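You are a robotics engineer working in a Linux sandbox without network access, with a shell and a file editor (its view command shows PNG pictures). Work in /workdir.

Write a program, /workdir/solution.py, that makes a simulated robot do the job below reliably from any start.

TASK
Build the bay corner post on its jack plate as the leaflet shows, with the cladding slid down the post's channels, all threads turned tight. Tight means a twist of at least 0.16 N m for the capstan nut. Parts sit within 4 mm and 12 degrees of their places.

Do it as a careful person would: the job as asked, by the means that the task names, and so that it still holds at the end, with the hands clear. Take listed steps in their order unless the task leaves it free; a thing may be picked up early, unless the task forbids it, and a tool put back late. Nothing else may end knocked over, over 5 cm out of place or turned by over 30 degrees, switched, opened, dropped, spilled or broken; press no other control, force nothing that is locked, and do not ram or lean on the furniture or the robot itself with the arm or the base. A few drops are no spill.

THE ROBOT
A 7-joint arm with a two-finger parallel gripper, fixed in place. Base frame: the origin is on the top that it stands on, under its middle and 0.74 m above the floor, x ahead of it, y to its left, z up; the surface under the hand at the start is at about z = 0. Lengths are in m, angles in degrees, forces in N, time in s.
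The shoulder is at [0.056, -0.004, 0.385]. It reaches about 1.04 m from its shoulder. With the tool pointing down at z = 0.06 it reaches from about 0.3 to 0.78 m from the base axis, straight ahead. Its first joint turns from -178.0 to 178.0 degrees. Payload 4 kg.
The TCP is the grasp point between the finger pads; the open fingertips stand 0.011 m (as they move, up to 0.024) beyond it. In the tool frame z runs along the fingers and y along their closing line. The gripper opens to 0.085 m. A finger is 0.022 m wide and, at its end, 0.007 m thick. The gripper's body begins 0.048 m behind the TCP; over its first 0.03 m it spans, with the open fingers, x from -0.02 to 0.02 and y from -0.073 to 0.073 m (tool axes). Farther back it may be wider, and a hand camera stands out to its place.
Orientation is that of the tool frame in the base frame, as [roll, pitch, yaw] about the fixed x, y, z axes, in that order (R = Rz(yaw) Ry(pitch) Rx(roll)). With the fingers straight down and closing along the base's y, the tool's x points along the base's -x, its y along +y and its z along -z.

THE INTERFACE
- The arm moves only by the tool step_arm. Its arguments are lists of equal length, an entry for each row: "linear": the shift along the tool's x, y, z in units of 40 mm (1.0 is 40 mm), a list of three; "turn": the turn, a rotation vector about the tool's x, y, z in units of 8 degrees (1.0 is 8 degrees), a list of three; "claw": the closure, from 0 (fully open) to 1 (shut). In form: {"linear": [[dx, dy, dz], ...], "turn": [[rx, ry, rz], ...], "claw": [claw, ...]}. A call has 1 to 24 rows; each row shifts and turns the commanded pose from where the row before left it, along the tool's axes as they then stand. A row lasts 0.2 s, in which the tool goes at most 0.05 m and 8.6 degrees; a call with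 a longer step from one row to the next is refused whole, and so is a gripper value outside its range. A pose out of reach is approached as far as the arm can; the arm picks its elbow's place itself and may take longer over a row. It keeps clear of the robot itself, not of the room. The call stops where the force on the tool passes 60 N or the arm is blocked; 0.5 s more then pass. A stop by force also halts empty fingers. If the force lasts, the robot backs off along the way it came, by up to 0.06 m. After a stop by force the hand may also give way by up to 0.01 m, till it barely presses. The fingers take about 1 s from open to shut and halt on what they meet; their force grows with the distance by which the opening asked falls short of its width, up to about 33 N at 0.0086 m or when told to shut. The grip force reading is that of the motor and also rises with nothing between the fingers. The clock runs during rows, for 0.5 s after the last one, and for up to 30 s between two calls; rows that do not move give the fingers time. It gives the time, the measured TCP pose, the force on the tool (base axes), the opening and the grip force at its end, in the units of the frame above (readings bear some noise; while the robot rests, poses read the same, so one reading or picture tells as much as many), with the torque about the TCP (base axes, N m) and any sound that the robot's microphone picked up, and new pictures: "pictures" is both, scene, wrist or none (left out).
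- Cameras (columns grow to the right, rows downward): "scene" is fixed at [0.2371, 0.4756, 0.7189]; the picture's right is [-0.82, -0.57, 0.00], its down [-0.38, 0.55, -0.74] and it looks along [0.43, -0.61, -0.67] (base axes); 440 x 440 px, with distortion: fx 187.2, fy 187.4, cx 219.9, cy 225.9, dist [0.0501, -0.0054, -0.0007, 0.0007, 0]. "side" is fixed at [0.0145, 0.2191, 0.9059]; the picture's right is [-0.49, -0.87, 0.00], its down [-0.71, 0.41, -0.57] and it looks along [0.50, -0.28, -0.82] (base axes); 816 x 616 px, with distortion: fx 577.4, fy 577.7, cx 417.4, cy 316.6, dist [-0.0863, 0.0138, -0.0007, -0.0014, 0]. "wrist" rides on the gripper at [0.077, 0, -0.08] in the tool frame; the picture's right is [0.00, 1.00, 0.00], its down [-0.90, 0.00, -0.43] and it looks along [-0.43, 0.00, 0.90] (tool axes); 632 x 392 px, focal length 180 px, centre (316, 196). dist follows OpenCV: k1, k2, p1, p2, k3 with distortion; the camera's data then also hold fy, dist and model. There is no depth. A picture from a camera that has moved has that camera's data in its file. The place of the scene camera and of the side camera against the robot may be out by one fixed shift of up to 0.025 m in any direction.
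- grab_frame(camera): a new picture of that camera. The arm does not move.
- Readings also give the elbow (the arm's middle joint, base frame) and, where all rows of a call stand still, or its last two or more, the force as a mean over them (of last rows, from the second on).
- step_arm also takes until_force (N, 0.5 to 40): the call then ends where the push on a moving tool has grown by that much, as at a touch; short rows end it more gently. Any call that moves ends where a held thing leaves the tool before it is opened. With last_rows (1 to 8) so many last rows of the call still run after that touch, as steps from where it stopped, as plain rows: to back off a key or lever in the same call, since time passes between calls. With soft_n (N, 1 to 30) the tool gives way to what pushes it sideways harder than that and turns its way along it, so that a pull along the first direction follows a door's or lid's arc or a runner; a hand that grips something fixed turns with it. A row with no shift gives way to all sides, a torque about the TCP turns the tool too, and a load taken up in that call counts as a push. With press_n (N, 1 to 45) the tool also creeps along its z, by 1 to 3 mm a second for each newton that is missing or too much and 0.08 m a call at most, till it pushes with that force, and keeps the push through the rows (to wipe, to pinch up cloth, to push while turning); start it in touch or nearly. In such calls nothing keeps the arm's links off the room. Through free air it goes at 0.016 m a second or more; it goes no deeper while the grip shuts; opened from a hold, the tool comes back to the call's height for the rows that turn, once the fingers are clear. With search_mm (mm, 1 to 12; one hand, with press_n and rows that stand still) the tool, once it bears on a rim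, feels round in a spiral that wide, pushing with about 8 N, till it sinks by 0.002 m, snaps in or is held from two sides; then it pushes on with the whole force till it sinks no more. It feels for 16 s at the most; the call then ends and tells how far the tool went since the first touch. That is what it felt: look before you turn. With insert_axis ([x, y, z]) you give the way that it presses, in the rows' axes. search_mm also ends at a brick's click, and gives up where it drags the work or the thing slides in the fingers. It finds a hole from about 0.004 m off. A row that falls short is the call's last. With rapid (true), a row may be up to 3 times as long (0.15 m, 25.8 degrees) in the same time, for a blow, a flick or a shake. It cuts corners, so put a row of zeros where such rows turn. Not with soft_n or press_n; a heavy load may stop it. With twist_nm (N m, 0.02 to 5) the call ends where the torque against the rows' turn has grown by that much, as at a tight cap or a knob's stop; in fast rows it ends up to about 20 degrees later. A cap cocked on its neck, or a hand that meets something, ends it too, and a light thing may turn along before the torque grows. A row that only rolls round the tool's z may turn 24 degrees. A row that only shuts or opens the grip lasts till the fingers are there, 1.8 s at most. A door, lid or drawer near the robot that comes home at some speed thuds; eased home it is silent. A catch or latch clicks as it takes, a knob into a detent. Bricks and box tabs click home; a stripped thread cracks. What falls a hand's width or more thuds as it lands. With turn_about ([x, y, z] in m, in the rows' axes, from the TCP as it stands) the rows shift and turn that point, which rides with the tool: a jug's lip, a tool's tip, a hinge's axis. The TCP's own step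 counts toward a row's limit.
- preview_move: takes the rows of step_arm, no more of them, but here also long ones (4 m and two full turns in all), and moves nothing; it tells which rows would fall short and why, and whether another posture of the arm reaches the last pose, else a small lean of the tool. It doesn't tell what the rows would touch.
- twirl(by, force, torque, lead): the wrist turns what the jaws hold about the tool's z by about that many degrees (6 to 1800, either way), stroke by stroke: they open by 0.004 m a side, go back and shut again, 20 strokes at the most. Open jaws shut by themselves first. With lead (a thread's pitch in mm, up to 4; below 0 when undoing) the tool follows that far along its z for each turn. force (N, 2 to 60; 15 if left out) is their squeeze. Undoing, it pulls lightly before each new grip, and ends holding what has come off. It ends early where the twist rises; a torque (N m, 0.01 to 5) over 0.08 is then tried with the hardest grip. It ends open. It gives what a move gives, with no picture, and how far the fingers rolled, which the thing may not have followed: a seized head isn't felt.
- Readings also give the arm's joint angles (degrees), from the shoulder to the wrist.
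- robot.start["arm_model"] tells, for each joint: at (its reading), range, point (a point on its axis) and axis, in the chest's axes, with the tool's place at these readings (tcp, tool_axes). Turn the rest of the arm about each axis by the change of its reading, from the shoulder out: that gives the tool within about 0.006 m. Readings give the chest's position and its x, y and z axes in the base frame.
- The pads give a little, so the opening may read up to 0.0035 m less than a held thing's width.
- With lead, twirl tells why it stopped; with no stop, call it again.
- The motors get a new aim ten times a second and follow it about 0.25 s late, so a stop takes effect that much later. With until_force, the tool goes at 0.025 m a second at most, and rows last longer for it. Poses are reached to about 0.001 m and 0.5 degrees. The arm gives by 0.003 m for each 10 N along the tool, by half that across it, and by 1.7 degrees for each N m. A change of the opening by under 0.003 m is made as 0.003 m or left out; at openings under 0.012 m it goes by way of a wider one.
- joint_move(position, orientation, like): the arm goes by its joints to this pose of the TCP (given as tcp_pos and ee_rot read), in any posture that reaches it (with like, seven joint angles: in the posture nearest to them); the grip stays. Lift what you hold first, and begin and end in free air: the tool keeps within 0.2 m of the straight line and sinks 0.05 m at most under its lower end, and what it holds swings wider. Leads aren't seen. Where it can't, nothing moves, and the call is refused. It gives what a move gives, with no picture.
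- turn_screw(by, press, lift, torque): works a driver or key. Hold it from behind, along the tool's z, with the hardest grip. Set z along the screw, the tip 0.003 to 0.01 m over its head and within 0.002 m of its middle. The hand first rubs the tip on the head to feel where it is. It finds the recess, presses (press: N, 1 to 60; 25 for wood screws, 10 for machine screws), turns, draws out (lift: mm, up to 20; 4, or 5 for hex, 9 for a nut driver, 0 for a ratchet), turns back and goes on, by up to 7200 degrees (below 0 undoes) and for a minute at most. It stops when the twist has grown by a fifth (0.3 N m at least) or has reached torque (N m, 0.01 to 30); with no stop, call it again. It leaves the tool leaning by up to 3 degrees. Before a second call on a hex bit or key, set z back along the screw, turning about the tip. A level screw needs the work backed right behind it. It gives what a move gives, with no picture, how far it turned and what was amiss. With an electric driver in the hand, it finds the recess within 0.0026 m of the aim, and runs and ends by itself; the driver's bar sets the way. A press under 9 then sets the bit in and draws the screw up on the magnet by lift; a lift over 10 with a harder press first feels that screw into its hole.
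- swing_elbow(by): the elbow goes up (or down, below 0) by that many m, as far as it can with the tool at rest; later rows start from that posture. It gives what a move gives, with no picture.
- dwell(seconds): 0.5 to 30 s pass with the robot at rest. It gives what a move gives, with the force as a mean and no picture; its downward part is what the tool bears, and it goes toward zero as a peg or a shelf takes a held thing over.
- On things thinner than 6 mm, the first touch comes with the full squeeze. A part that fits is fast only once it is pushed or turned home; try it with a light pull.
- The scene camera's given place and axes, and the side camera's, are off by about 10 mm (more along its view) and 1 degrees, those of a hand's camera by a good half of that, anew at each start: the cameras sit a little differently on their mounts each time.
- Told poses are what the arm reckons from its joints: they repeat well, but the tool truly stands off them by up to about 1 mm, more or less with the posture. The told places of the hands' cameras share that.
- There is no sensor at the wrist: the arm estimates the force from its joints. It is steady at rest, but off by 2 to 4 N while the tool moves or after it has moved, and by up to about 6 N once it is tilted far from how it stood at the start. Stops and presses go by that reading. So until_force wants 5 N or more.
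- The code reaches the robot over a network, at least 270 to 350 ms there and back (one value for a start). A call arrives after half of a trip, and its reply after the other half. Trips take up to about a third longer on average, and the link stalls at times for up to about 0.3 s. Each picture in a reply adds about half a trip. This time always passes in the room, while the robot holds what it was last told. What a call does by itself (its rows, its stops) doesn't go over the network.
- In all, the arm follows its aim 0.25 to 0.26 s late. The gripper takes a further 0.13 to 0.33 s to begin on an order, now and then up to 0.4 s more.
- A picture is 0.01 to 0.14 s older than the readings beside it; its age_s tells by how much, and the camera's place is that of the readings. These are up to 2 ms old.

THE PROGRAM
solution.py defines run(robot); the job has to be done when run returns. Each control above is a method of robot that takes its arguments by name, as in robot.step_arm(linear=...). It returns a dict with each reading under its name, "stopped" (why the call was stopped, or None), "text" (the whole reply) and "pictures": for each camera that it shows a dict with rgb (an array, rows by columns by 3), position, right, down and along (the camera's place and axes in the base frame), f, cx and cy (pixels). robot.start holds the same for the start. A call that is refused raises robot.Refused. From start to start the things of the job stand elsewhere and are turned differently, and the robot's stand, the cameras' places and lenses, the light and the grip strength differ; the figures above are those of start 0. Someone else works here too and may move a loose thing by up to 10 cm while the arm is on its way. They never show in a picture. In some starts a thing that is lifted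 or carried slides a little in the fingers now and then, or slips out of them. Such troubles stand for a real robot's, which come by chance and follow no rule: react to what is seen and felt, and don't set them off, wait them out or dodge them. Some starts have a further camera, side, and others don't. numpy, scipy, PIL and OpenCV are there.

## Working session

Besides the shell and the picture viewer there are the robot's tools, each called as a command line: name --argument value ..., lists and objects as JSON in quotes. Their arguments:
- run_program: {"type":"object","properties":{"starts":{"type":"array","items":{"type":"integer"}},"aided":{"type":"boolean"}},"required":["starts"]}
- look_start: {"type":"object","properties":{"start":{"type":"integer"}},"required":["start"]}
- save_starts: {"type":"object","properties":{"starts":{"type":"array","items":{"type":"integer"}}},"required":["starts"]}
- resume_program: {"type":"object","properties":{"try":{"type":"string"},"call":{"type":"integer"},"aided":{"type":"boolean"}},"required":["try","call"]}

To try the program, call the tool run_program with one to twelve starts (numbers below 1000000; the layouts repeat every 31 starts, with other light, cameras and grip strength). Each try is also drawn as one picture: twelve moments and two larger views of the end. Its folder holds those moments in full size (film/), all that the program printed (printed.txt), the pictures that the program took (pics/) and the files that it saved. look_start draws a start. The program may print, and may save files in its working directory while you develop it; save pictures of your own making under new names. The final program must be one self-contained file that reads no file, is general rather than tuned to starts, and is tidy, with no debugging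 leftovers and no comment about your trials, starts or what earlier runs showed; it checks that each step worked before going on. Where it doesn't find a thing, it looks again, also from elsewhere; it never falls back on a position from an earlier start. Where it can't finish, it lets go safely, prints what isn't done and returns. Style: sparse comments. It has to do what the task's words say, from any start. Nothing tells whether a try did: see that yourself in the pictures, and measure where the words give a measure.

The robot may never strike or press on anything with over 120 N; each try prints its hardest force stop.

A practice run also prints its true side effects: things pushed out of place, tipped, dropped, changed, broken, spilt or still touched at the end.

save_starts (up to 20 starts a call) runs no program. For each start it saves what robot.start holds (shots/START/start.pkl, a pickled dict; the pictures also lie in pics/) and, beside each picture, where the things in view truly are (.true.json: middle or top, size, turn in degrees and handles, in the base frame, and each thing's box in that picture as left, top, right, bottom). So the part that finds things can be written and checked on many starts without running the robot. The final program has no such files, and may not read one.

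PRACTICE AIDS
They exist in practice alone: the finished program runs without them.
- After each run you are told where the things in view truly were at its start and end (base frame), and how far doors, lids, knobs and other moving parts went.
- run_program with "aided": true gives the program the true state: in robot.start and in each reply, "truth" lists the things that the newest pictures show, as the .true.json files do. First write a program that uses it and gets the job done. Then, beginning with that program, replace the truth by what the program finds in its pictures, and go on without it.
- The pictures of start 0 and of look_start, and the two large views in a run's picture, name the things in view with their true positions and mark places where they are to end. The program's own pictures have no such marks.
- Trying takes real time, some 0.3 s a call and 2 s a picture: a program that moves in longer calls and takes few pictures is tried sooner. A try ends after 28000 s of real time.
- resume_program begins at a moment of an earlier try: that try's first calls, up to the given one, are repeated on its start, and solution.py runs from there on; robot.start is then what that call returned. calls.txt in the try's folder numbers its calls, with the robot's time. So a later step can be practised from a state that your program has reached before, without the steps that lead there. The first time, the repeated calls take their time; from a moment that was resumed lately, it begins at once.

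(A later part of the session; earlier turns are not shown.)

View /workdir/dev/v.jpg

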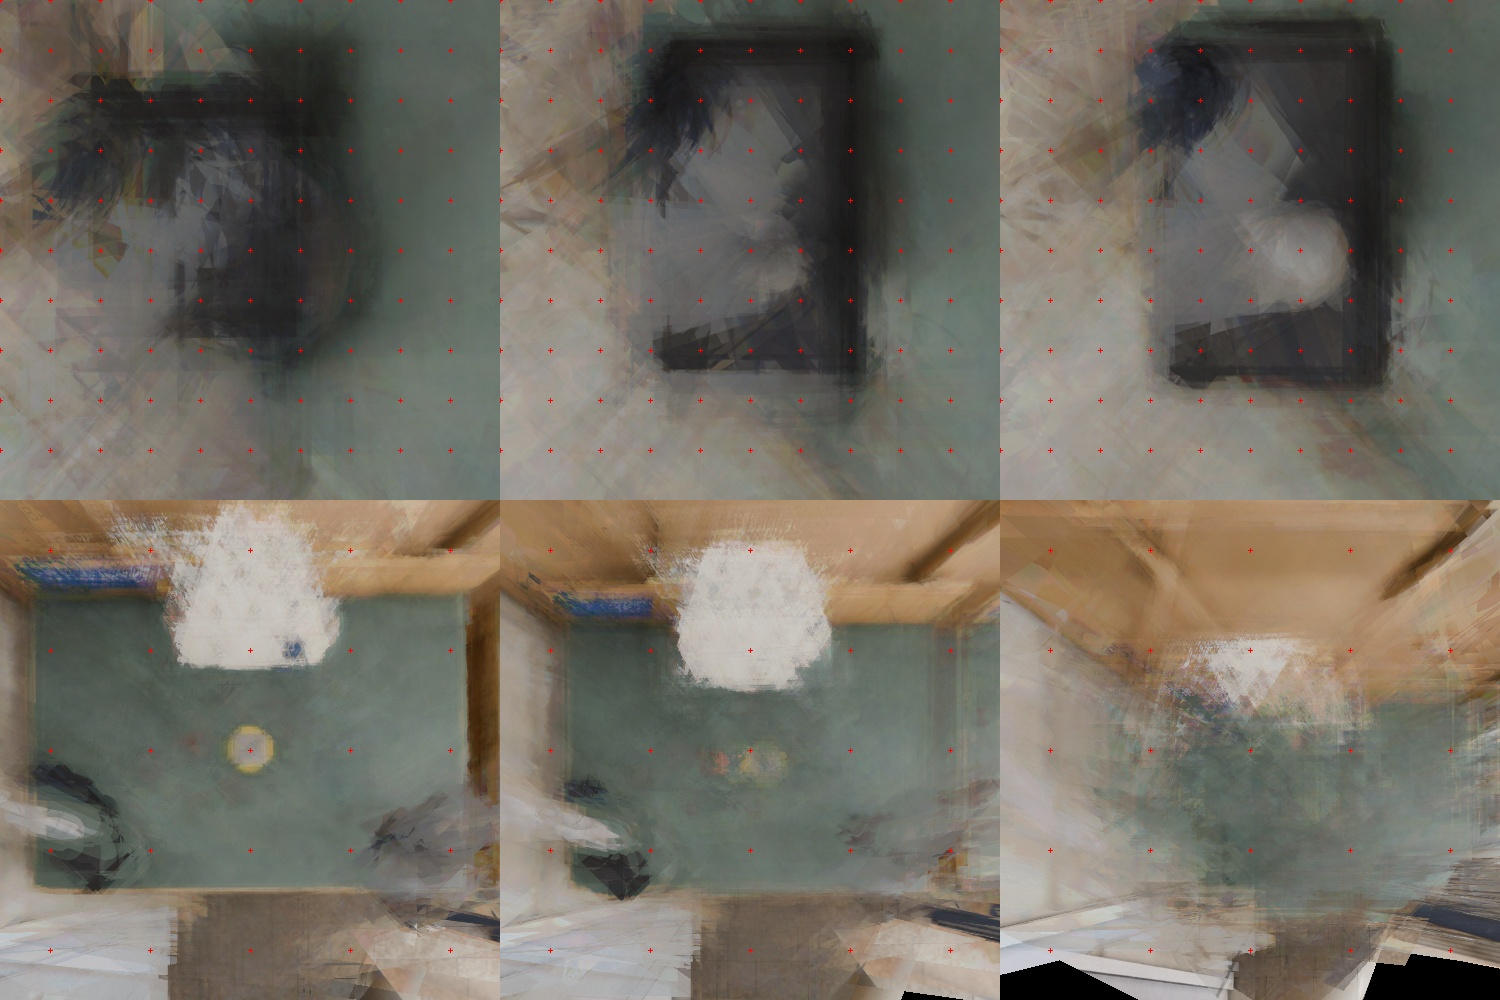

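```bash
cd /workdir; ls -la . src dev; cat src/a_geometry.py src/b_shapes.py
```

```text
.:
total 40
drwxr-xr-x  8 agent agent 4096 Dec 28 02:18 .
drwxr-xr-x 22 root  root  4096 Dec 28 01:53 ..
drwxr-xr-x  2 agent agent 4096 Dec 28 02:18 dev
drwxr-xr-x  2 agent agent 4096 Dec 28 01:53 pics
drwxr-xr-x  6 agent agent 4096 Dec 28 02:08 runs
drwxr-xr-x 42 agent agent 4096 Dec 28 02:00 shots
-rw-r--r--  1 agent agent 7873 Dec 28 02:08 solution.py
drwxr-xr-x  2 agent agent 4096 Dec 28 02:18 src
drwxr-xr-x  3 agent agent 4096 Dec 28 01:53 start0

dev:
total 13344
drwxr-xr-x 2 agent agent    4096 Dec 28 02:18 .
drwxr-xr-x 8 agent agent    4096 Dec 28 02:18 ..
-rw-r--r-- 1 agent agent     278 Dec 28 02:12 D3.pkl
-rw-r--r-- 1 agent agent     278 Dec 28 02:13 M3.pkl
-rw-r--r-- 1 agent agent    1909 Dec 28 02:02 base.py
-rw-r--r-- 1 agent agent    1477 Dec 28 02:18 dbg.py
lrwxrwxrwx 1 agent agent       1 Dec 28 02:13 dev -> .
-rw-r--r-- 1 agent agent    1134 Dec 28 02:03 e1.py
-rw-r--r-- 1 agent agent    2051 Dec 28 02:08 e2.py
-rw-r--r-- 1 agent agent     667 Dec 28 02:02 geo.py
-rw-r--r-- 1 agent agent    1458 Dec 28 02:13 gfit.py
-rw-r--r-- 1 agent agent    5822 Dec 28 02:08 kin.py
-rw-r--r-- 1 agent agent    1048 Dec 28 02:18 lib.py
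-rw-r--r-- 1 agent agent  562707 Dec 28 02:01 m_scene0.jpg
-rw-r--r-- 1 agent agent  548200 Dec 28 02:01 m_scene1.jpg
-rw-r--r-- 1 agent agent  555885 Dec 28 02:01 m_scene2.jpg
-rw-r--r-- 1 agent agent  584161 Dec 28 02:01 m_scene3.jpg
-rw-r--r-- 1 agent agent 1189793 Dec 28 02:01 m_side0.jpg
-rw-r--r-- 1 agent agent 1259819 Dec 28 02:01 m_side1.jpg
-rw-r--r-- 1 agent agent 1272617 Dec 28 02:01 m_side2.jpg
-rw-r--r-- 1 agent agent 1227216 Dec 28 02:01 m_side3.jpg
-rw-r--r-- 1 agent agent  610589 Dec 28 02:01 m_wrist0.jpg
-rw-r--r-- 1 agent agent  658975 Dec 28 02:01 m_wrist1.jpg
-rw-r--r-- 1 agent agent  640281 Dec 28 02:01 m_wrist2.jpg
-rw-r--r-- 1 agent agent  663911 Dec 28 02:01 m_wrist3.jpg
-rw-r--r-- 1 agent agent     567 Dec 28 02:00 ov.py
-rw-r--r-- 1 agent agent   35384 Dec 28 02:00 ov.txt
-rw-r--r-- 1 agent agent    1015 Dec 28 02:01 ov2.py
lrwxrwxrwx 1 agent agent       7 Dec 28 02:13 runs -> ../runs
-rw-r--r-- 1 agent agent    1991 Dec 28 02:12 t1.py
-rw-r--r-- 1 agent agent     581 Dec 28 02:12 t2.py
-rw-r--r-- 1 agent agent    1575 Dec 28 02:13 t3.py
-rw-r--r-- 1 agent agent     806 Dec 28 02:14 t4.py
-rw-r--r-- 1 agent agent    5168 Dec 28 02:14 t5.py
-rw-r--r-- 1 agent agent    1067 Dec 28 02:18 t6.py
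-rw-r--r-- 1 agent agent    1550 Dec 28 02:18 t7.py
-rw-r--r-- 1 agent agent  366806 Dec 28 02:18 v.jpg
-rw-r--r-- 1 agent agent 3357641 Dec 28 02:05 v.png
-rw-r--r-- 1 agent agent    4861 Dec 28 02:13 vis.py

src:
total 44
drwxr-xr-x 2 agent agent 4096 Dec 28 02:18 .
drwxr-xr-x 8 agent agent 4096 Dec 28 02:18 ..
-rw-r--r-- 1 agent agent 2841 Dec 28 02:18 a_geometry.py
-rw-r--r-- 1 agent agent 8339 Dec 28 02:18 b_shapes.py
-rw-r--r-- 1 agent agent 4679 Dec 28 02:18 c_arm.py
-rw-r--r-- 1 agent agent 9224 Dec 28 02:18 d_eye.py
"""Builds the bay corner post on its jack plate: nut, washer, foot, post, cover, adaptors, head.

Everything is located with the wrist camera, by fitting edge models of the parts to its pictures.
Poses are 4x4 matrices in metres; angles are in degrees.
"""
import itertools
from functools import lru_cache

import cv2
import numpy as np
from scipy.spatial import ConvexHull
from scipy.spatial.transform import Rotation

MM = 0.001
UP = np.array([0.0, 0.0, 1.0])
FLIP = np.diag([1.0, -1.0, -1.0])


class Trouble(Exception):
    pass


# ---------------------------------------------------------------- geometry

def rot(degrees):
    return cv2.Rodrigues(np.radians(np.asarray(degrees, float)))[0]


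def rotvec(R):
    return np.degrees(Rotation.from_matrix(R).as_rotvec())


def rot_z(degrees):
    return rot([0, 0, degrees])


def frame(p=(0, 0, 0), R=np.eye(3)):
    T = np.eye(4)
    T[:3, :3], T[:3, 3] = R, p
    return T


def inv(T):
    return frame(-T[:3, :3].T @ T[:3, 3], T[:3, :3].T)


def apply(T, points):
    return np.asarray(points) @ T[:3, :3].T + T[:3, 3]


def shifted(T, by):
    return frame(by) @ T


def raised(T, by):
    return shifted(T, UP * by)


def spun(T, degrees):
    return T @ frame(R=rot_z(degrees))


def nudge(x):
    """A small motion from three shifts in mm and three turns in degrees."""
    return frame(np.asarray(x[:3]) * MM, rot(x[3:6]))


def norm(v):
    return np.linalg.norm(v, axis=-1)


def wrap(degrees, period=360.0):
    return (degrees + period / 2) % period - period / 2


def polar(r, degrees, z=0.0):
    return np.array([r * np.cos(np.radians(degrees)), r * np.sin(np.radians(degrees)), z])


def bearing(v):
    return np.degrees(np.arctan2(v[1], v[0]))


def tilt(T):
    return np.degrees(np.arccos(np.clip(T[2, 2], -1, 1)))


def apart(A, B):
    return norm(A[:3, 3] - B[:3, 3]), norm(rotvec(A[:3, :3].T @ B[:3, :3]))


def between(A, B, step, turn=8.0):
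    """Poses on the straight way from A to B, without A."""
    shift, spin = B[:3, 3] - A[:3, 3], rotvec(A[:3, :3].T @ B[:3, :3])
    n = int(max(1, np.ceil(norm(shift) / step), np.ceil(norm(spin) / turn)))
    return [frame(A[:3, 3] + s * shift, A[:3, :3] @ rot(s * spin)) for s in np.arange(1, n + 1) / n]


def hand_pose(p, heading, lean=0.0):
    """Fingers down, the camera's side towards heading, the fingers leaning that way."""
    return frame(p, rot_z(heading) @ rot([0, -lean, 0]) @ FLIP)


def rect(x0, x1, y0, y1):
    return np.array([[x0, y0], [x1, y0], [x1, y1], [x0, y1]], float)


def square(half):
    return rect(-half, half, -half, half)


def disc(r, n=16):
    return np.array([polar(r, a)[:2] for a in np.arange(n) * 360 / n])


def at_z(poly, z):
    return np.c_[poly, np.full(len(poly), float(z))]


def turned(poly, degrees):
    return np.asarray(poly, float) @ rot_z(degrees)[:2, :2].T


# ---------------------------------------------------------------- shapes

class Shape:
    """Edges to look for, and convex solids that hide and block. Built in mm, kept in m."""

    def __init__(self, spacing=1.5):
        self.spacing = spacing
        self.points, self.tangents = np.zeros((0, 3)), np.zeros((0, 3))
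        self.solids, self.corners, self.skin = [], np.zeros((0, 3)), np.zeros((0, 3))

    def add(self, points, tangents):
        self.points = np.r_[self.points, points * MM]
        self.tangents = np.r_[self.tangents, np.broadcast_to(tangents, points.shape)]

    def line(self, a, b, sparse=1.0):
        a, b = np.array(a, float), np.array(b, float)
        length = norm(b - a) - 1.6
        if length > 0:
            n = max(1, round(length / self.spacing / sparse))
            way = (b - a) / norm(b - a)
            self.add(a + np.outer(0.8 + (np.arange(n) + 0.5) / n * length, way), way)

    def path(self, poly, z):
        corners = at_z(poly, z)
        for a, b in zip(corners, corners[1:]):
            self.line(a, b)

    def loop(self, poly, z):
        self.path(np.r_[poly, poly[:1]], z)

    def circle(self, r, z, centre=(0, 0)):
        rim = disc(1, max(12, int(2 * np.pi * r / self.spacing)))
        self.add(at_z(rim * r + centre, z), at_z(turned(rim, 90), 0))

    def uprights(self, poly, z0, z1):
        for x, y in poly:
            self.line([x, y, z0], [x, y, z1], sparse=2.5)

    def solid(self, poly, z0, z1, top=None):
        self.hull(np.r_[at_z(poly, z0), at_z(poly if top is None else top, z1)])

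    def hull(self, corners):
        corners = np.asarray(corners) * MM
        hull = ConvexHull(corners)
        self.solids.append(np.unique(hull.equations.round(7), axis=0))
        self.corners = np.r_[self.corners, corners]
        sides = {tuple(sorted(pair)) for face in hull.simplices for pair in itertools.combinations(face, 2)}
        skin = np.concatenate([np.linspace(corners[i], corners[j], 2 + int(norm(corners[i] - corners[j]) / 0.012))
                               for i, j in sides])
        self.skin = np.r_[self.skin, skin[np.unique(np.round(skin / 0.004), axis=0, return_index=True)[1]]]

    @property
    def middle(self):
        return (self.corners.min(0) + self.corners.max(0)) / 2

    def distance(self, points):
        """A lower bound of each point's distance from the solids; negative inside."""
        return np.min([(points @ s[:, :3].T + s[:, 3]).max(1) for s in self.solids], axis=0)

    def hides(self, points, eye, grow=-0.0001):
        hidden = np.zeros(len(points), bool)
        for s in self.solids:
            a = points @ s[:, :3].T + s[:, 3] - grow
            b = s[:, :3] @ eye + s[:, 3] - grow
            t = a / np.where(np.abs(a - b) < 1e-12, 1e-12, a - b)
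            enter = np.where(a > 0, np.where(b > 0, 2, t), 0).max(1)
            leave = np.where((a <= 0) & (b > 0), t, 1).min(1)
            hidden |= enter < leave
        return hidden


def plate_shape():
    s = Shape(2.0)
    s.loop(square(49.8), 7.7)
    s.solid(square(50), 0, 7.7)
    for side in range(0, 360, 90):
        s.circle(4, 8, turned([39, 39], side))
        s.path(turned([[52, -35.5], [67.5, -35.5], [67.5, 35.5], [52, 35.5]], side), 7)
        s.solid(turned(rect(50.5, 67.5, -35.5, 35.5), side), 0, 7)
    s.solid(disc(7, 8), 8, 59)
    return s


def nut_shape():
    s = Shape()
    for r, z in ((22, 16.2), (22, 1.5), (9.7, 18), (7.8, 16.2)):
        s.circle(r, z)
    s.solid(disc(22, 24), 1.5, 16.2)
    return s


def washer_shape():
    s = Shape()
    for r, z in ((18, 7.3), (18, 0.7), (8.5, 7.7)):
        s.circle(r, z)
    s.solid(disc(18, 24), 0.7, 7.3)
    return s


def foot_shape():
    s = Shape()
    for half, z in ((40, 0), (40, 5), (16.5, 25), (13.5, 30)):
        s.loop(square(half), z)
    s.solid(square(40), 0, 5)
    s.solid(square(16.5), 5, 25)
    s.solid(square(16.5), 25, 30, square(13.5))
    return s


def head_shape():
    s = Shape()
    s.loop(square(40), 18)
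    s.loop(square(40), 23)
    s.circle(16.8, 39.7)
    s.solid(square(16.5), 0, 18)
    s.solid(square(40), 18, 23)
    s.solid(disc(16.8), 23, 39.7)
    return s


def post_shape():
    s = Shape()
    half = [[20, 9], [24.5, 9], [24.5, 5], [27, 5], [27, 12], [20, 12], [20, 20]]
    face = np.r_[np.multiply(half[::-1], [1, -1]), half]
    s.loop(square(17), 110)
    s.solid(square(20), 0, 110)
    for side in range(0, 360, 90):
        s.path(turned(face, side), 110)
        s.path(turned(face, side), 0)
        s.uprights(turned([[27, 12], [27, -12], [27, 5], [27, -5], [20, 20]], side), 0, 110)
        for sign in (1, -1):
            s.solid(turned(rect(20, 27, 9 * sign, 12 * sign), side), 0, 110)
            s.solid(turned(rect(24.5, 27, 5 * sign, 9 * sign), side), 0, 110)
    return s


def add_rib(s, side):
    """The T-rib of a cladding part, tapered at both ends; the frame is the post's."""
    tip = turned([[27.5, 2], [23, 2], [23, 5], [21.5, 5], [21.5, -5], [23, -5], [23, -2], [27.5, -2]], side)
    s.path(tip, 110)
    s.path(tip, 0)
    s.uprights(turned([[20.6, 8.4], [20.6, -8.4]], side), 6, 104)
    end, full = turned(rect(21.5, 23, -5, 5), side), turned(rect(20.6, 23.9, -8.4, 8.4), side)
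    s.hull(np.r_[at_z(end, 0), at_z(full, 6), at_z(full, 104), at_z(end, 110)])
    s.solid(turned(rect(23, 27.5, -2, 2), side), 0, 110)


def adaptor_shape():
    s = Shape()
    half = [[27.5, 2], [27.5, 27], [43, 27], [43, 23.5], [37.5, 23.5]]
    for z in (0, 110):
        s.path(np.r_[half, np.multiply(half[::-1], [1, -1])], z)
        for y0, y1 in ((-23.3, -9.7), (-6.9, 6.9), (9.7, 23.3)):
            s.loop(rect(30.2, 34.8, y0, y1), z)
    s.uprights(rect(27.5, 43, -27, 27), 0, 110)
    s.solid(rect(27.5, 37.5, -27, 27), 0, 110)
    s.solid(rect(37.5, 43, 23.5, 27), 0, 110)
    s.solid(rect(37.5, 43, -27, -23.5), 0, 110)
    add_rib(s, 0)
    return s


def cover_shape():
    s = Shape()
    for side, mirror in ((0, np.eye(2)), (90, np.eye(2)[::-1])):
        for z in (0, 110):
            s.path([[27.5, 27.5], [27.5, 2]] @ mirror, z)
            s.path([[27.5, -2], [27.5, -27], [37.5, -27], [37.5, 27.5]] @ mirror, z)
            s.loop(rect(30, 35, -24.2, 0) @ mirror, z)
            s.loop(rect(30, 35, 2.5, 26.5) @ mirror, z)
        s.uprights([[27.5, -27], [37.5, -27]] @ mirror, 0, 110)
        s.solid(rect(27.5, 37.5, -27, 27.5) @ mirror, 0, 110)
        add_rib(s, side)
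    s.solid(np.r_[[[0, 0]], disc(10)[:5]] + 27.5, 0, 110)
    return s


def leaflet_shape():
    s = Shape(6.0)
    face = [[-210, 0, 4], [210, 0, 4], [210, 150, 264], [-210, 150, 264]]
    for a, b in zip(face, face[1:] + face[:1]):
        s.line(a, b)
    s.hull(face + [[x, y, 0] for x in (-210, 210) for y in (0, 193)])
    return s


def finger_reach(gap):
    """How far the fingertips stand beyond the TCP at this opening."""
    return 0.011 + np.sqrt(0.0571**2 - (gap / 2 - 0.005) ** 2) - np.sqrt(0.0571**2 - 0.0375**2)


@lru_cache(None)
def hand_shape(gap_mm, with_camera=True):
    s = Shape()
    y, tip = gap_mm / 2, finger_reach(gap_mm * MM) / MM
    for sign in (1, -1):
        s.solid(rect(-11, 11, sign * y, sign * (y + 9)), tip - 38, tip, rect(-11, 11, sign * y, sign * (y + 7)))
        s.solid(rect(-20, 20, sign * 5, sign * max(y + 33, 62)), -100, tip - 36,
                rect(-20, 20, sign * (y + 1), sign * (y + 33)))
    s.solid(rect(-20, 20, -45, 45), -90, -48)
    s.solid(disc(44, 10), -200, -82)
    s.solid(rect(-60, -35, -20, 20), -132, -82)
    if with_camera:
        s.solid(rect(40, 102, -18, 18), -128, -80)
        s.solid(rect(30, 80, -48, 48), -185, -132)
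    return s


SHAPES = {"plate": plate_shape(), "nut": nut_shape(), "washer": washer_shape(), "foot": foot_shape(),
          "post": post_shape(), "cover": cover_shape(), "adaptor": adaptor_shape(), "head": head_shape(),
          "leaflet": leaflet_shape()}
PERIOD = {"plate": 90, "nut": 0, "washer": 0, "foot": 90, "post": 90, "cover": 360, "adaptor": 360, "head": 90,
          "leaflet": 360}


class Thing:
    def __init__(self, kind, pose):
        self.kind, self.pose = kind, pose
        self.shape = SHAPES[kind]

    @property
    def middle(self):
        return apply(self.pose, self.shape.middle)

    @property
    def corners(self):
        return apply(self.pose, self.shape.corners)
```

```bash
cd /workdir; cat src/c_arm.py src/d_eye.py dev/dbg.py dev/lib.py
```

```text
# ---------------------------------------------------------------- arm

class Kinematics:
    UPPER, FORE, HAND = 0.4208, 0.3143, 0.3095

    def __init__(self, start):
        model = start["arm_model"]
        chest = frame(start["chest position"], np.array(start["chest axes"]).T)
        self.at, self.range = np.array(model["at"], float), np.array(model["range"], float)
        self.points = apply(chest, model["point"])
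        self.axes = np.array(model["axis"]) @ chest[:3, :3].T
        self.axes /= norm(self.axes)[:, None]
        self.tool = chest @ frame(model["tcp"], rot(rotvec(np.array(model["tool_axes"]).T)))
        self.shoulder = np.r_[self.points[0, :2], self.points[1, 2]]

    def forward(self, q):
        """The tool's pose, and a point on each joint's axis."""
        T, points = np.eye(4), []
        for p, axis, turn in zip(self.points, self.axes, q - self.at):
            points.append(apply(T, p))
            R = rot(axis * turn)
            T = T @ frame(p - R @ p, R)
        return T @ self.tool, np.array(points)

    def solve(self, T, spare=5.0):
        """Joint angles for a tool pose, with the elbow as high as the joints' ranges allow; or None."""
        d = T[:3, 3] - self.HAND * T[:3, 2] - self.shoulder
        a, b, c = self.UPPER, self.FORE, norm(d)
        if not 0.2 < c < a + b - 0.008:
            return None
        lift = np.degrees(np.arccos(d[2] / c) - np.arccos((a * a + c * c - b * b) / (2 * a * c)))
        bend = 180 - np.degrees(np.arccos((a * a + b * b - c * c) / (2 * a * b)))
        for swivel in (0, 8, -8, 16, -16, 24, -24):
            upper = rot(d / c * swivel) @ rot_z(bearing(d)) @ rot([0, lift, 0])
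            wrist = (upper @ rot([0, bend, 0])).T @ T[:3, :3] @ rot_z(180)
            q = np.r_[self.angles(upper, bearing(d)), bend, self.angles(wrist, 0)] * [1, 1, -1, 1, -1, 1, -1]
            if np.all((q > self.range[:, 0] + spare) & (q < self.range[:, 1] - spare)):
                return q
        return None

    @staticmethod
    def angles(R, near):
        """R as turns about z, y and z, the first within a quarter turn of near."""
        first = near + (wrap(bearing(R[:, 2]) - near, 180) if norm(R[:2, 2]) > 0.02 else 0)
        rest = rot_z(-first) @ R
        return first, np.degrees(np.arctan2(rest[0, 2], rest[2, 2])), np.degrees(np.arctan2(rest[1, 0], rest[1, 1]))


class Arm:
    def __init__(self, robot):
        self.robot, self.kin = robot, Kinematics(robot.start)
        self.claw = 0.0
        self.read(robot.start)

    def read(self, reply, aim=None):
        self.reply, self.stopped = reply, reply["stopped"]
        self.pose = frame(reply["tcp_pos"], Rotation.from_euler("xyz", reply["ee_rot"], degrees=True).as_matrix())
        self.joints, self.gap = np.array(reply["joint angles"], float), reply["finger_gap"]
        self.force = np.array(reply["wrist_force"])
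        on_aim = aim is not None and not self.stopped and np.all(np.less(apart(aim, self.pose), (0.003, 1.5)))
        self.aim = aim if on_aim else self.pose

    def follow(self, poses, **options):
        """Runs through the poses; False if the arm was stopped."""
        for i in range(0, len(poses), 24):
            chain = [self.aim] + poses[i:i + 24]
            steps = [inv(a) @ b for a, b in zip(chain, chain[1:])]
            self.read(self.robot.step_arm(linear=[(s[:3, 3] / 0.04).tolist() for s in steps],
                                          turn=[(rotvec(s[:3, :3]) / 8).tolist() for s in steps],
                                          claw=[self.claw] * len(steps), **options), chain[-1])
            if self.stopped:
                return False
        return True

    def line(self, T, step=0.03, **options):
        return self.follow(between(self.aim, T, step), **options)

    def settle(self, T, point=(0, 0, 0), within=0.0004):
        """Trims the aim until this point of the tool truly stands where T puts it."""
        for _ in range(4):
            miss = apply(T, point) - apply(self.pose, point)
            if norm(miss[:2]) < within and abs(miss[2]) < 2 * within and apart(T, self.pose)[1] < 0.5:
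                return
            fix = T @ inv(self.pose) if apart(T, self.pose)[1] > 0.35 else frame(miss)
            self.line(between(self.aim, fix @ self.aim, 0.04)[0])

    def swing(self, T, q):
        angles = Rotation.from_matrix(T[:3, :3]).as_euler("xyz", degrees=True)
        self.read(self.robot.joint_move(position=T[:3, 3].tolist(), orientation=angles.tolist(), like=q.tolist()), T)
        return not self.stopped

    def open_to(self, gap):
        self.claw = float(np.clip(1 - gap / 0.085, 0, 1))
        self.follow([self.aim])


# ---------------------------------------------------------------- camera

NOMINAL_MOUNT = frame([0.0768, 0.0, -0.0805], rot([0, -25.49, 0]) @ rot_z(90))


def sample(image, uv, how=cv2.INTER_LINEAR):
    uv = uv.astype(np.float32)
    return cv2.remap(image, uv[..., 0], uv[..., 1], how)


class View:
    """A wrist picture with the tool's pose and what the hand hides in it."""

    def __init__(self, picture, gap):
        self.rgb = cv2.GaussianBlur(picture["rgb"].astype(np.float32), (0, 0), 0.6)
        self.f, self.centre = picture["f"], np.array([picture["cx"], picture["cy"]]) - 0.5
        self.size = np.array(self.rgb.shape[1::-1])
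        axes = np.array([picture[k] for k in ("right", "down", "along")]).T
        self.tool = frame(picture["position"], rot(rotvec(axes))) @ inv(NOMINAL_MOUNT)
        self.hand = hand_shape(round(gap / MM), False)
        self.gx, self.gy = (cv2.Scharr(self.rgb, -1, dx, 1 - dx, scale=1 / 32) for dx in (1, 0))
        self.grain = max(0.5, np.median(norm(self.gx[:len(self.gx) // 2])))
        xx, yy, xy = ((a * b).sum(2) for a, b in ((self.gx, self.gx), (self.gy, self.gy), (self.gx, self.gy)))
        self.field = np.dstack([xx - yy, 2 * xy]) / (xx + yy + (3 * self.grain + 1.5) ** 2)[..., None]

    def pixels(self, points):
        return self.centre + self.f * points[..., :2] / np.maximum(points[..., 2:], 1e-3)

    def edges(self, uv, normal, reach):
        """Along each normal: the offset of the likeliest edge, its weight and its signed contrast."""
        offsets = np.arange(-reach - 0.5, reach + 0.51, 0.25)
        at = uv[:, None] + normal[:, None] * offsets[:, None]
        slope = (sample(self.gx, at, cv2.INTER_CUBIC) * normal[:, None, :1]
                 + sample(self.gy, at, cv2.INTER_CUBIC) * normal[:, None, 1:])
        g = norm(slope)
        inner = g[:, 2:-2]
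        merit = ((inner >= g[:, 1:-3]) & (inner > g[:, 3:-1])) * np.sqrt(inner) * np.exp(-0.7 * (offsets[2:-2] / reach) ** 2)
        rows, k = np.arange(len(uv)), merit.argmax(1) + 2
        low, top, high = g[rows, k - 2], g[rows, k], g[rows, k + 2]
        offset = offsets[k] + np.clip(0.25 * (high - low) / np.maximum(2 * top - low - high, 1e-6), -0.25, 0.25)
        weight = (merit.max(1) > 0) * top**2 / (top**2 + (4 * self.grain + 2) ** 2)
        contrast = slope[rows, k].sum(1) / (sample(self.rgb, at[rows, k][:, None])[:, 0].sum(1) + 10)
        return offset, weight, np.clip(3 * contrast, -1, 1)


class Sight:
    """The edge points of a shape that one view can see."""

    def __init__(self, view, camera, shape, pose, others=()):
        self.view, self.shape = view, shape
        T = inv(camera) @ pose
        uv = view.pixels(apply(T, shape.points))
        along = view.pixels(apply(T, shape.points + shape.tangents * MM)) - uv
        keep = np.nonzero(np.all((uv > 4) & (uv < view.size - 5), axis=1) & (apply(T, shape.points)[:, 2] > 0.02)
                          & (norm(along) > 0.2 * view.f * MM / norm(apply(T, shape.middle))))[0]
        blockers = [(shape, pose, -0.0001), (view.hand, view.tool, 0.0015)]
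        for blocker, where, grow in blockers + [(t.shape, t.pose, -0.0001) for t in others]:
            if len(keep):
                local = inv(where)
                keep = keep[~blocker.hides(apply(local @ pose, shape.points[keep]), apply(local, camera[:3, 3]), grow)]
        self.points, self.tangents = shape.points[keep], shape.tangents[keep]

    def __len__(self):
        return len(self.points)

    def project(self, T):
        uv = self.view.pixels(apply(T, self.points))
        along = self.view.pixels(apply(T, self.points + self.tangents * MM)) - uv
        return uv, along[:, ::-1] * [-1, 1] / (norm(along)[:, None] + 1e-9)

    def match(self, T, reach):
        uv, self.normal = self.project(T)
        offset, self.weight, self.contrast = self.view.edges(uv, self.normal, reach)
        self.found = uv + self.normal * offset[:, None]

    def misses(self, T, bleed):
        """Pixels from the found edges; bright faces bleed a little over their outline."""
        return ((self.view.pixels(apply(T, self.points)) - self.found) * self.normal).sum(1) - bleed * self.contrast


def adjust(sights, place, sigma, reaches):
    """Robust least squares on edges. place(x) gives the shape's pose in each camera; x has the prior 0 +- sigma."""
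    sigma = np.r_[sigma, 0.15]
    x = np.zeros(len(sigma))

    def misses(x):
        return np.concatenate([s.misses(T, 0.2 + x[-1]) for s, T in zip(sights, place(x))])

    for reach in reaches:
        for s, T in zip(sights, place(x)):
            s.match(T, reach)
        weight = np.concatenate([s.weight for s in sights])
        r = misses(x)
        J = np.array([(misses(x + 0.01 * e) - r) / 0.01 for e in np.eye(len(x))]).T
        dx = np.zeros(len(x))
        for _ in range(5):
            w = weight / (1 + ((r + J @ dx) / (0.3 * reach)) ** 2) ** 2 / 0.5**2
            H = J.T @ (J * w[:, None]) + np.diag(sigma**-2.0)
            dx = -np.linalg.solve(H, J.T @ (w * r) + x / sigma**2)
        x = x + dx
    return x, np.mean(weight * np.exp(-(misses(x) / 0.6) ** 2))


class Eye:
    def __init__(self):
        self.mount = NOMINAL_MOUNT

    def camera(self, view):
        return view.tool @ self.mount

    def sights(self, shape, pose, views, others):
        sights = [Sight(v, self.camera(v), shape, pose, others) for v in views]
        return [s for s in sights if len(s) >= 12]

    def fit(self, shape, pose, views, sigma, others=(), reaches=(3, 2, 1.5, 1.2, 1.2), pivot=None):
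        """The pose that suits the views best, and the share of its edges that were found."""
        sights = self.sights(shape, pose, views, others)
        if not sights:
            return pose, 0.0
        pivot = frame(shape.middle if pivot is None else pivot)
        cameras = [inv(self.camera(s.view)) for s in sights]

        def moved(x):
            return pose @ pivot @ nudge(x) @ inv(pivot)

        x, quality = adjust(sights, lambda x: [c @ moved(x) for c in cameras], sigma, reaches)
        return moved(x), quality

    def search(self, shape, poses, views, span, step, others=(), axes=((1, 0, 0), (0, 1, 0))):
        """Tries each pose on a grid of shifts; gives the best placing and its score."""
        ticks = np.arange(-round(span / step), round(span / step) + 1) * step
        shifts = np.array(list(itertools.product(ticks, ticks))) @ np.array(axes, float)
        best = (poses[0], -1.0)
        for pose in poses:
            total, count = np.zeros(len(shifts)), 0
            for s in self.sights(shape, pose, views, others):
                T = inv(self.camera(s.view))
                every = slice(None, None, 1 + len(s) // 160)
                normal = s.project(T @ pose)[1][every]
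                points = apply(T @ pose, s.points[every]).astype(np.float32)
                field = sample(s.view.field, s.view.pixels(points + (shifts @ T[:3, :3].T).astype(np.float32)[:, None]))
                total += field[..., 0] @ (normal[:, 0] ** 2 - normal[:, 1] ** 2) + field[..., 1] @ (2 * normal.prod(1))
                count += len(normal)
            if count and total.max() / (count + 20) > best[1]:
                best = (shifted(pose, shifts[total.argmax()]), total.max() / (count + 20))
        return best

    def calibrate(self, plate, views, others=()):
        """Finds how the camera sits on the hand, from views of the plate at several headings and heights."""
        seen = []
        for view in views:
            turns = [spun(plate.pose, a) for a in (-4, -2, 0, 2, 4)]
            pose, _ = self.search(plate.shape, turns, [view], 0.024, 0.0015, others)
            pose, quality = self.fit(plate.shape, pose, [view], [5, 5, 8, 1, 1, 3], others, (4, 3, 2, 1.5, 1.2))
            if quality > 0.3:
                seen.append((view, inv(self.camera(view)) @ pose))
        if len(seen) < 4:
            return False

        def place(x):
            pose = plate.pose @ nudge([x[6], x[7], 0, 0, 0, x[8]])
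            return [inv(v.tool @ nudge(x[9 + 6 * i:]) @ NOMINAL_MOUNT @ nudge(x)) @ pose for i, (v, _) in enumerate(seen)]

        def corners(poses):
            return np.concatenate([v.pixels(apply(T, plate.shape.corners[:8])).ravel() for (v, _), T in zip(seen, poses)])

        sigma = np.r_[8, 8, 8, 1, 1, 1, 20, 20, 5, np.tile([0.2, 0.2, 0.3, 0.03, 0.03, 0.03], len(seen))]
        x = np.zeros(len(sigma))
        for _ in range(3):
            r = corners(place(x)) - corners([T for _, T in seen])
            J = np.array([(corners(place(x + 0.01 * e)) - corners(place(x))) / 0.01 for e in np.eye(len(x))]).T
            x -= np.linalg.solve(J.T @ J / 0.3**2 + np.diag(sigma**-2.0), J.T @ r / 0.3**2 + x / sigma**2)
        sights = [Sight(v, v.tool @ NOMINAL_MOUNT @ nudge(x), plate.shape, v.tool @ NOMINAL_MOUNT @ nudge(x) @ T, others)
                  for v, T in seen]
        x[9:] = 0
        dx, quality = adjust(sights, lambda d: place(x + d[:-1]), sigma, (2, 1.5, 1.2, 1.2))
        x += dx[:-1]
        self.mount = NOMINAL_MOUNT @ nudge(x)
        plate.pose = plate.pose @ nudge([x[6], x[7], 0, 0, 0, x[8]])
        self.last = x, dx[-1], quality
        return quality > 0.3


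import pickle, time
np.set_printoptions(precision=2,suppress=True,linewidth=220)
class Spy:
    def __init__(s,r): s.r=r; s.start=r.start; s.Refused=r.Refused; s.log=[('start',{},r.start)]; s.n=0
    def __getattr__(s,k):
        def f(**kw):
            o=getattr(s.r,k)(**kw); s.n+=1; s.log.append((k,kw,o))
            return o
        return f
    def save(s): pickle.dump(s.log,open('log.pkl','wb'))
def show(a,tag=''):
    o=a.reply
    extra=[l for l in o['text'].split('\n') if l.split(':')[0] not in ('time','tcp_pos','ee_rot','wrist_force','wrist_torque','finger_gap','grasp_force','joint angles','elbow',"joints allow a turn about the tool's z of",'chest position','chest axes')]
    print('#%d'%a.robot.n,tag,'t',o['time'],'p',np.array(o['tcp_pos'])*1000,'F',o['wrist_force'],'T',o['wrist_torque'],'gap',o['finger_gap'],o['grasp_force'],'q3,7',o['joint angles'][2],o['joint angles'][6],extra or '')
def ps(T): return '%s tilt %s yaw %.2f'%(T[:3,3]*1000,np.degrees(T[:2,2]),bearing(T[:3,0]))
NAMES={'jack plate':'plate','capstan nut':'nut','thrust washer':'washer','post foot':'foot','corner post':'post','corner cover':'cover','frame adaptor':'adaptor','post head':'head','leaflet':'leaflet'}
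def true_things(truth):
    out=[]
    for t in truth:
        k=NAMES.get(t['name'])
        if k is None: continue
        m=SHAPES[k].middle
        out.append(Thing(k,frame([*t['centre'][:2],t['foot_top_z'][0]],rot_z(t['yaw']))@frame([-m[0],-m[1],0])))
    return out
import glob,sys
for f in sorted(glob.glob('/workdir/src/[a-z]_*.py'))+['/workdir/dev/dbg.py']:
    exec(compile(open(f).read(),f,'exec'))
def overlay(eye,things,v,k=4,r=85,gamma=.7,c=None):
    uvs=[]
    for t in things:
        s=Sight(v,eye.camera(v),t.shape,t.pose,[o for o in things if o is not t]); uvs.append(v.pixels(apply(inv(eye.camera(v))@t.pose,s.points)))
    if c is None: c=(uvs[0].max(0)+uvs[0].min(0))/2 if len(uvs[0]) else np.array([316,196])
    c=np.clip(np.array(c).astype(int),r,[632-r,392-r])
    im=(255*(v.rgb[c[1]-r:c[1]+r,c[0]-r:c[0]+r,::-1]/255)**gamma).astype(np.uint8)
    im=cv2.resize(im,None,fx=k,fy=k,interpolation=cv2.INTER_CUBIC).copy()
    for uv,col in zip(uvs,[(0,255,0),(255,0,255),(255,255,0),(0,128,255)]*5):
        for p in (uv-c+r+.5)*k-.5: cv2.circle(im,tuple(np.round(p).astype(int).tolist()),1,col,-1)
    return im
def tile(ims,n,f='/workdir/dev/v.jpg'):
    ims=list(ims)
    while len(ims)%n: ims.append(ims[0]*0)
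    cv2.imwrite(f,np.vstack([np.hstack(ims[i:i+n]) for i in range(0,len(ims),n)]))
```

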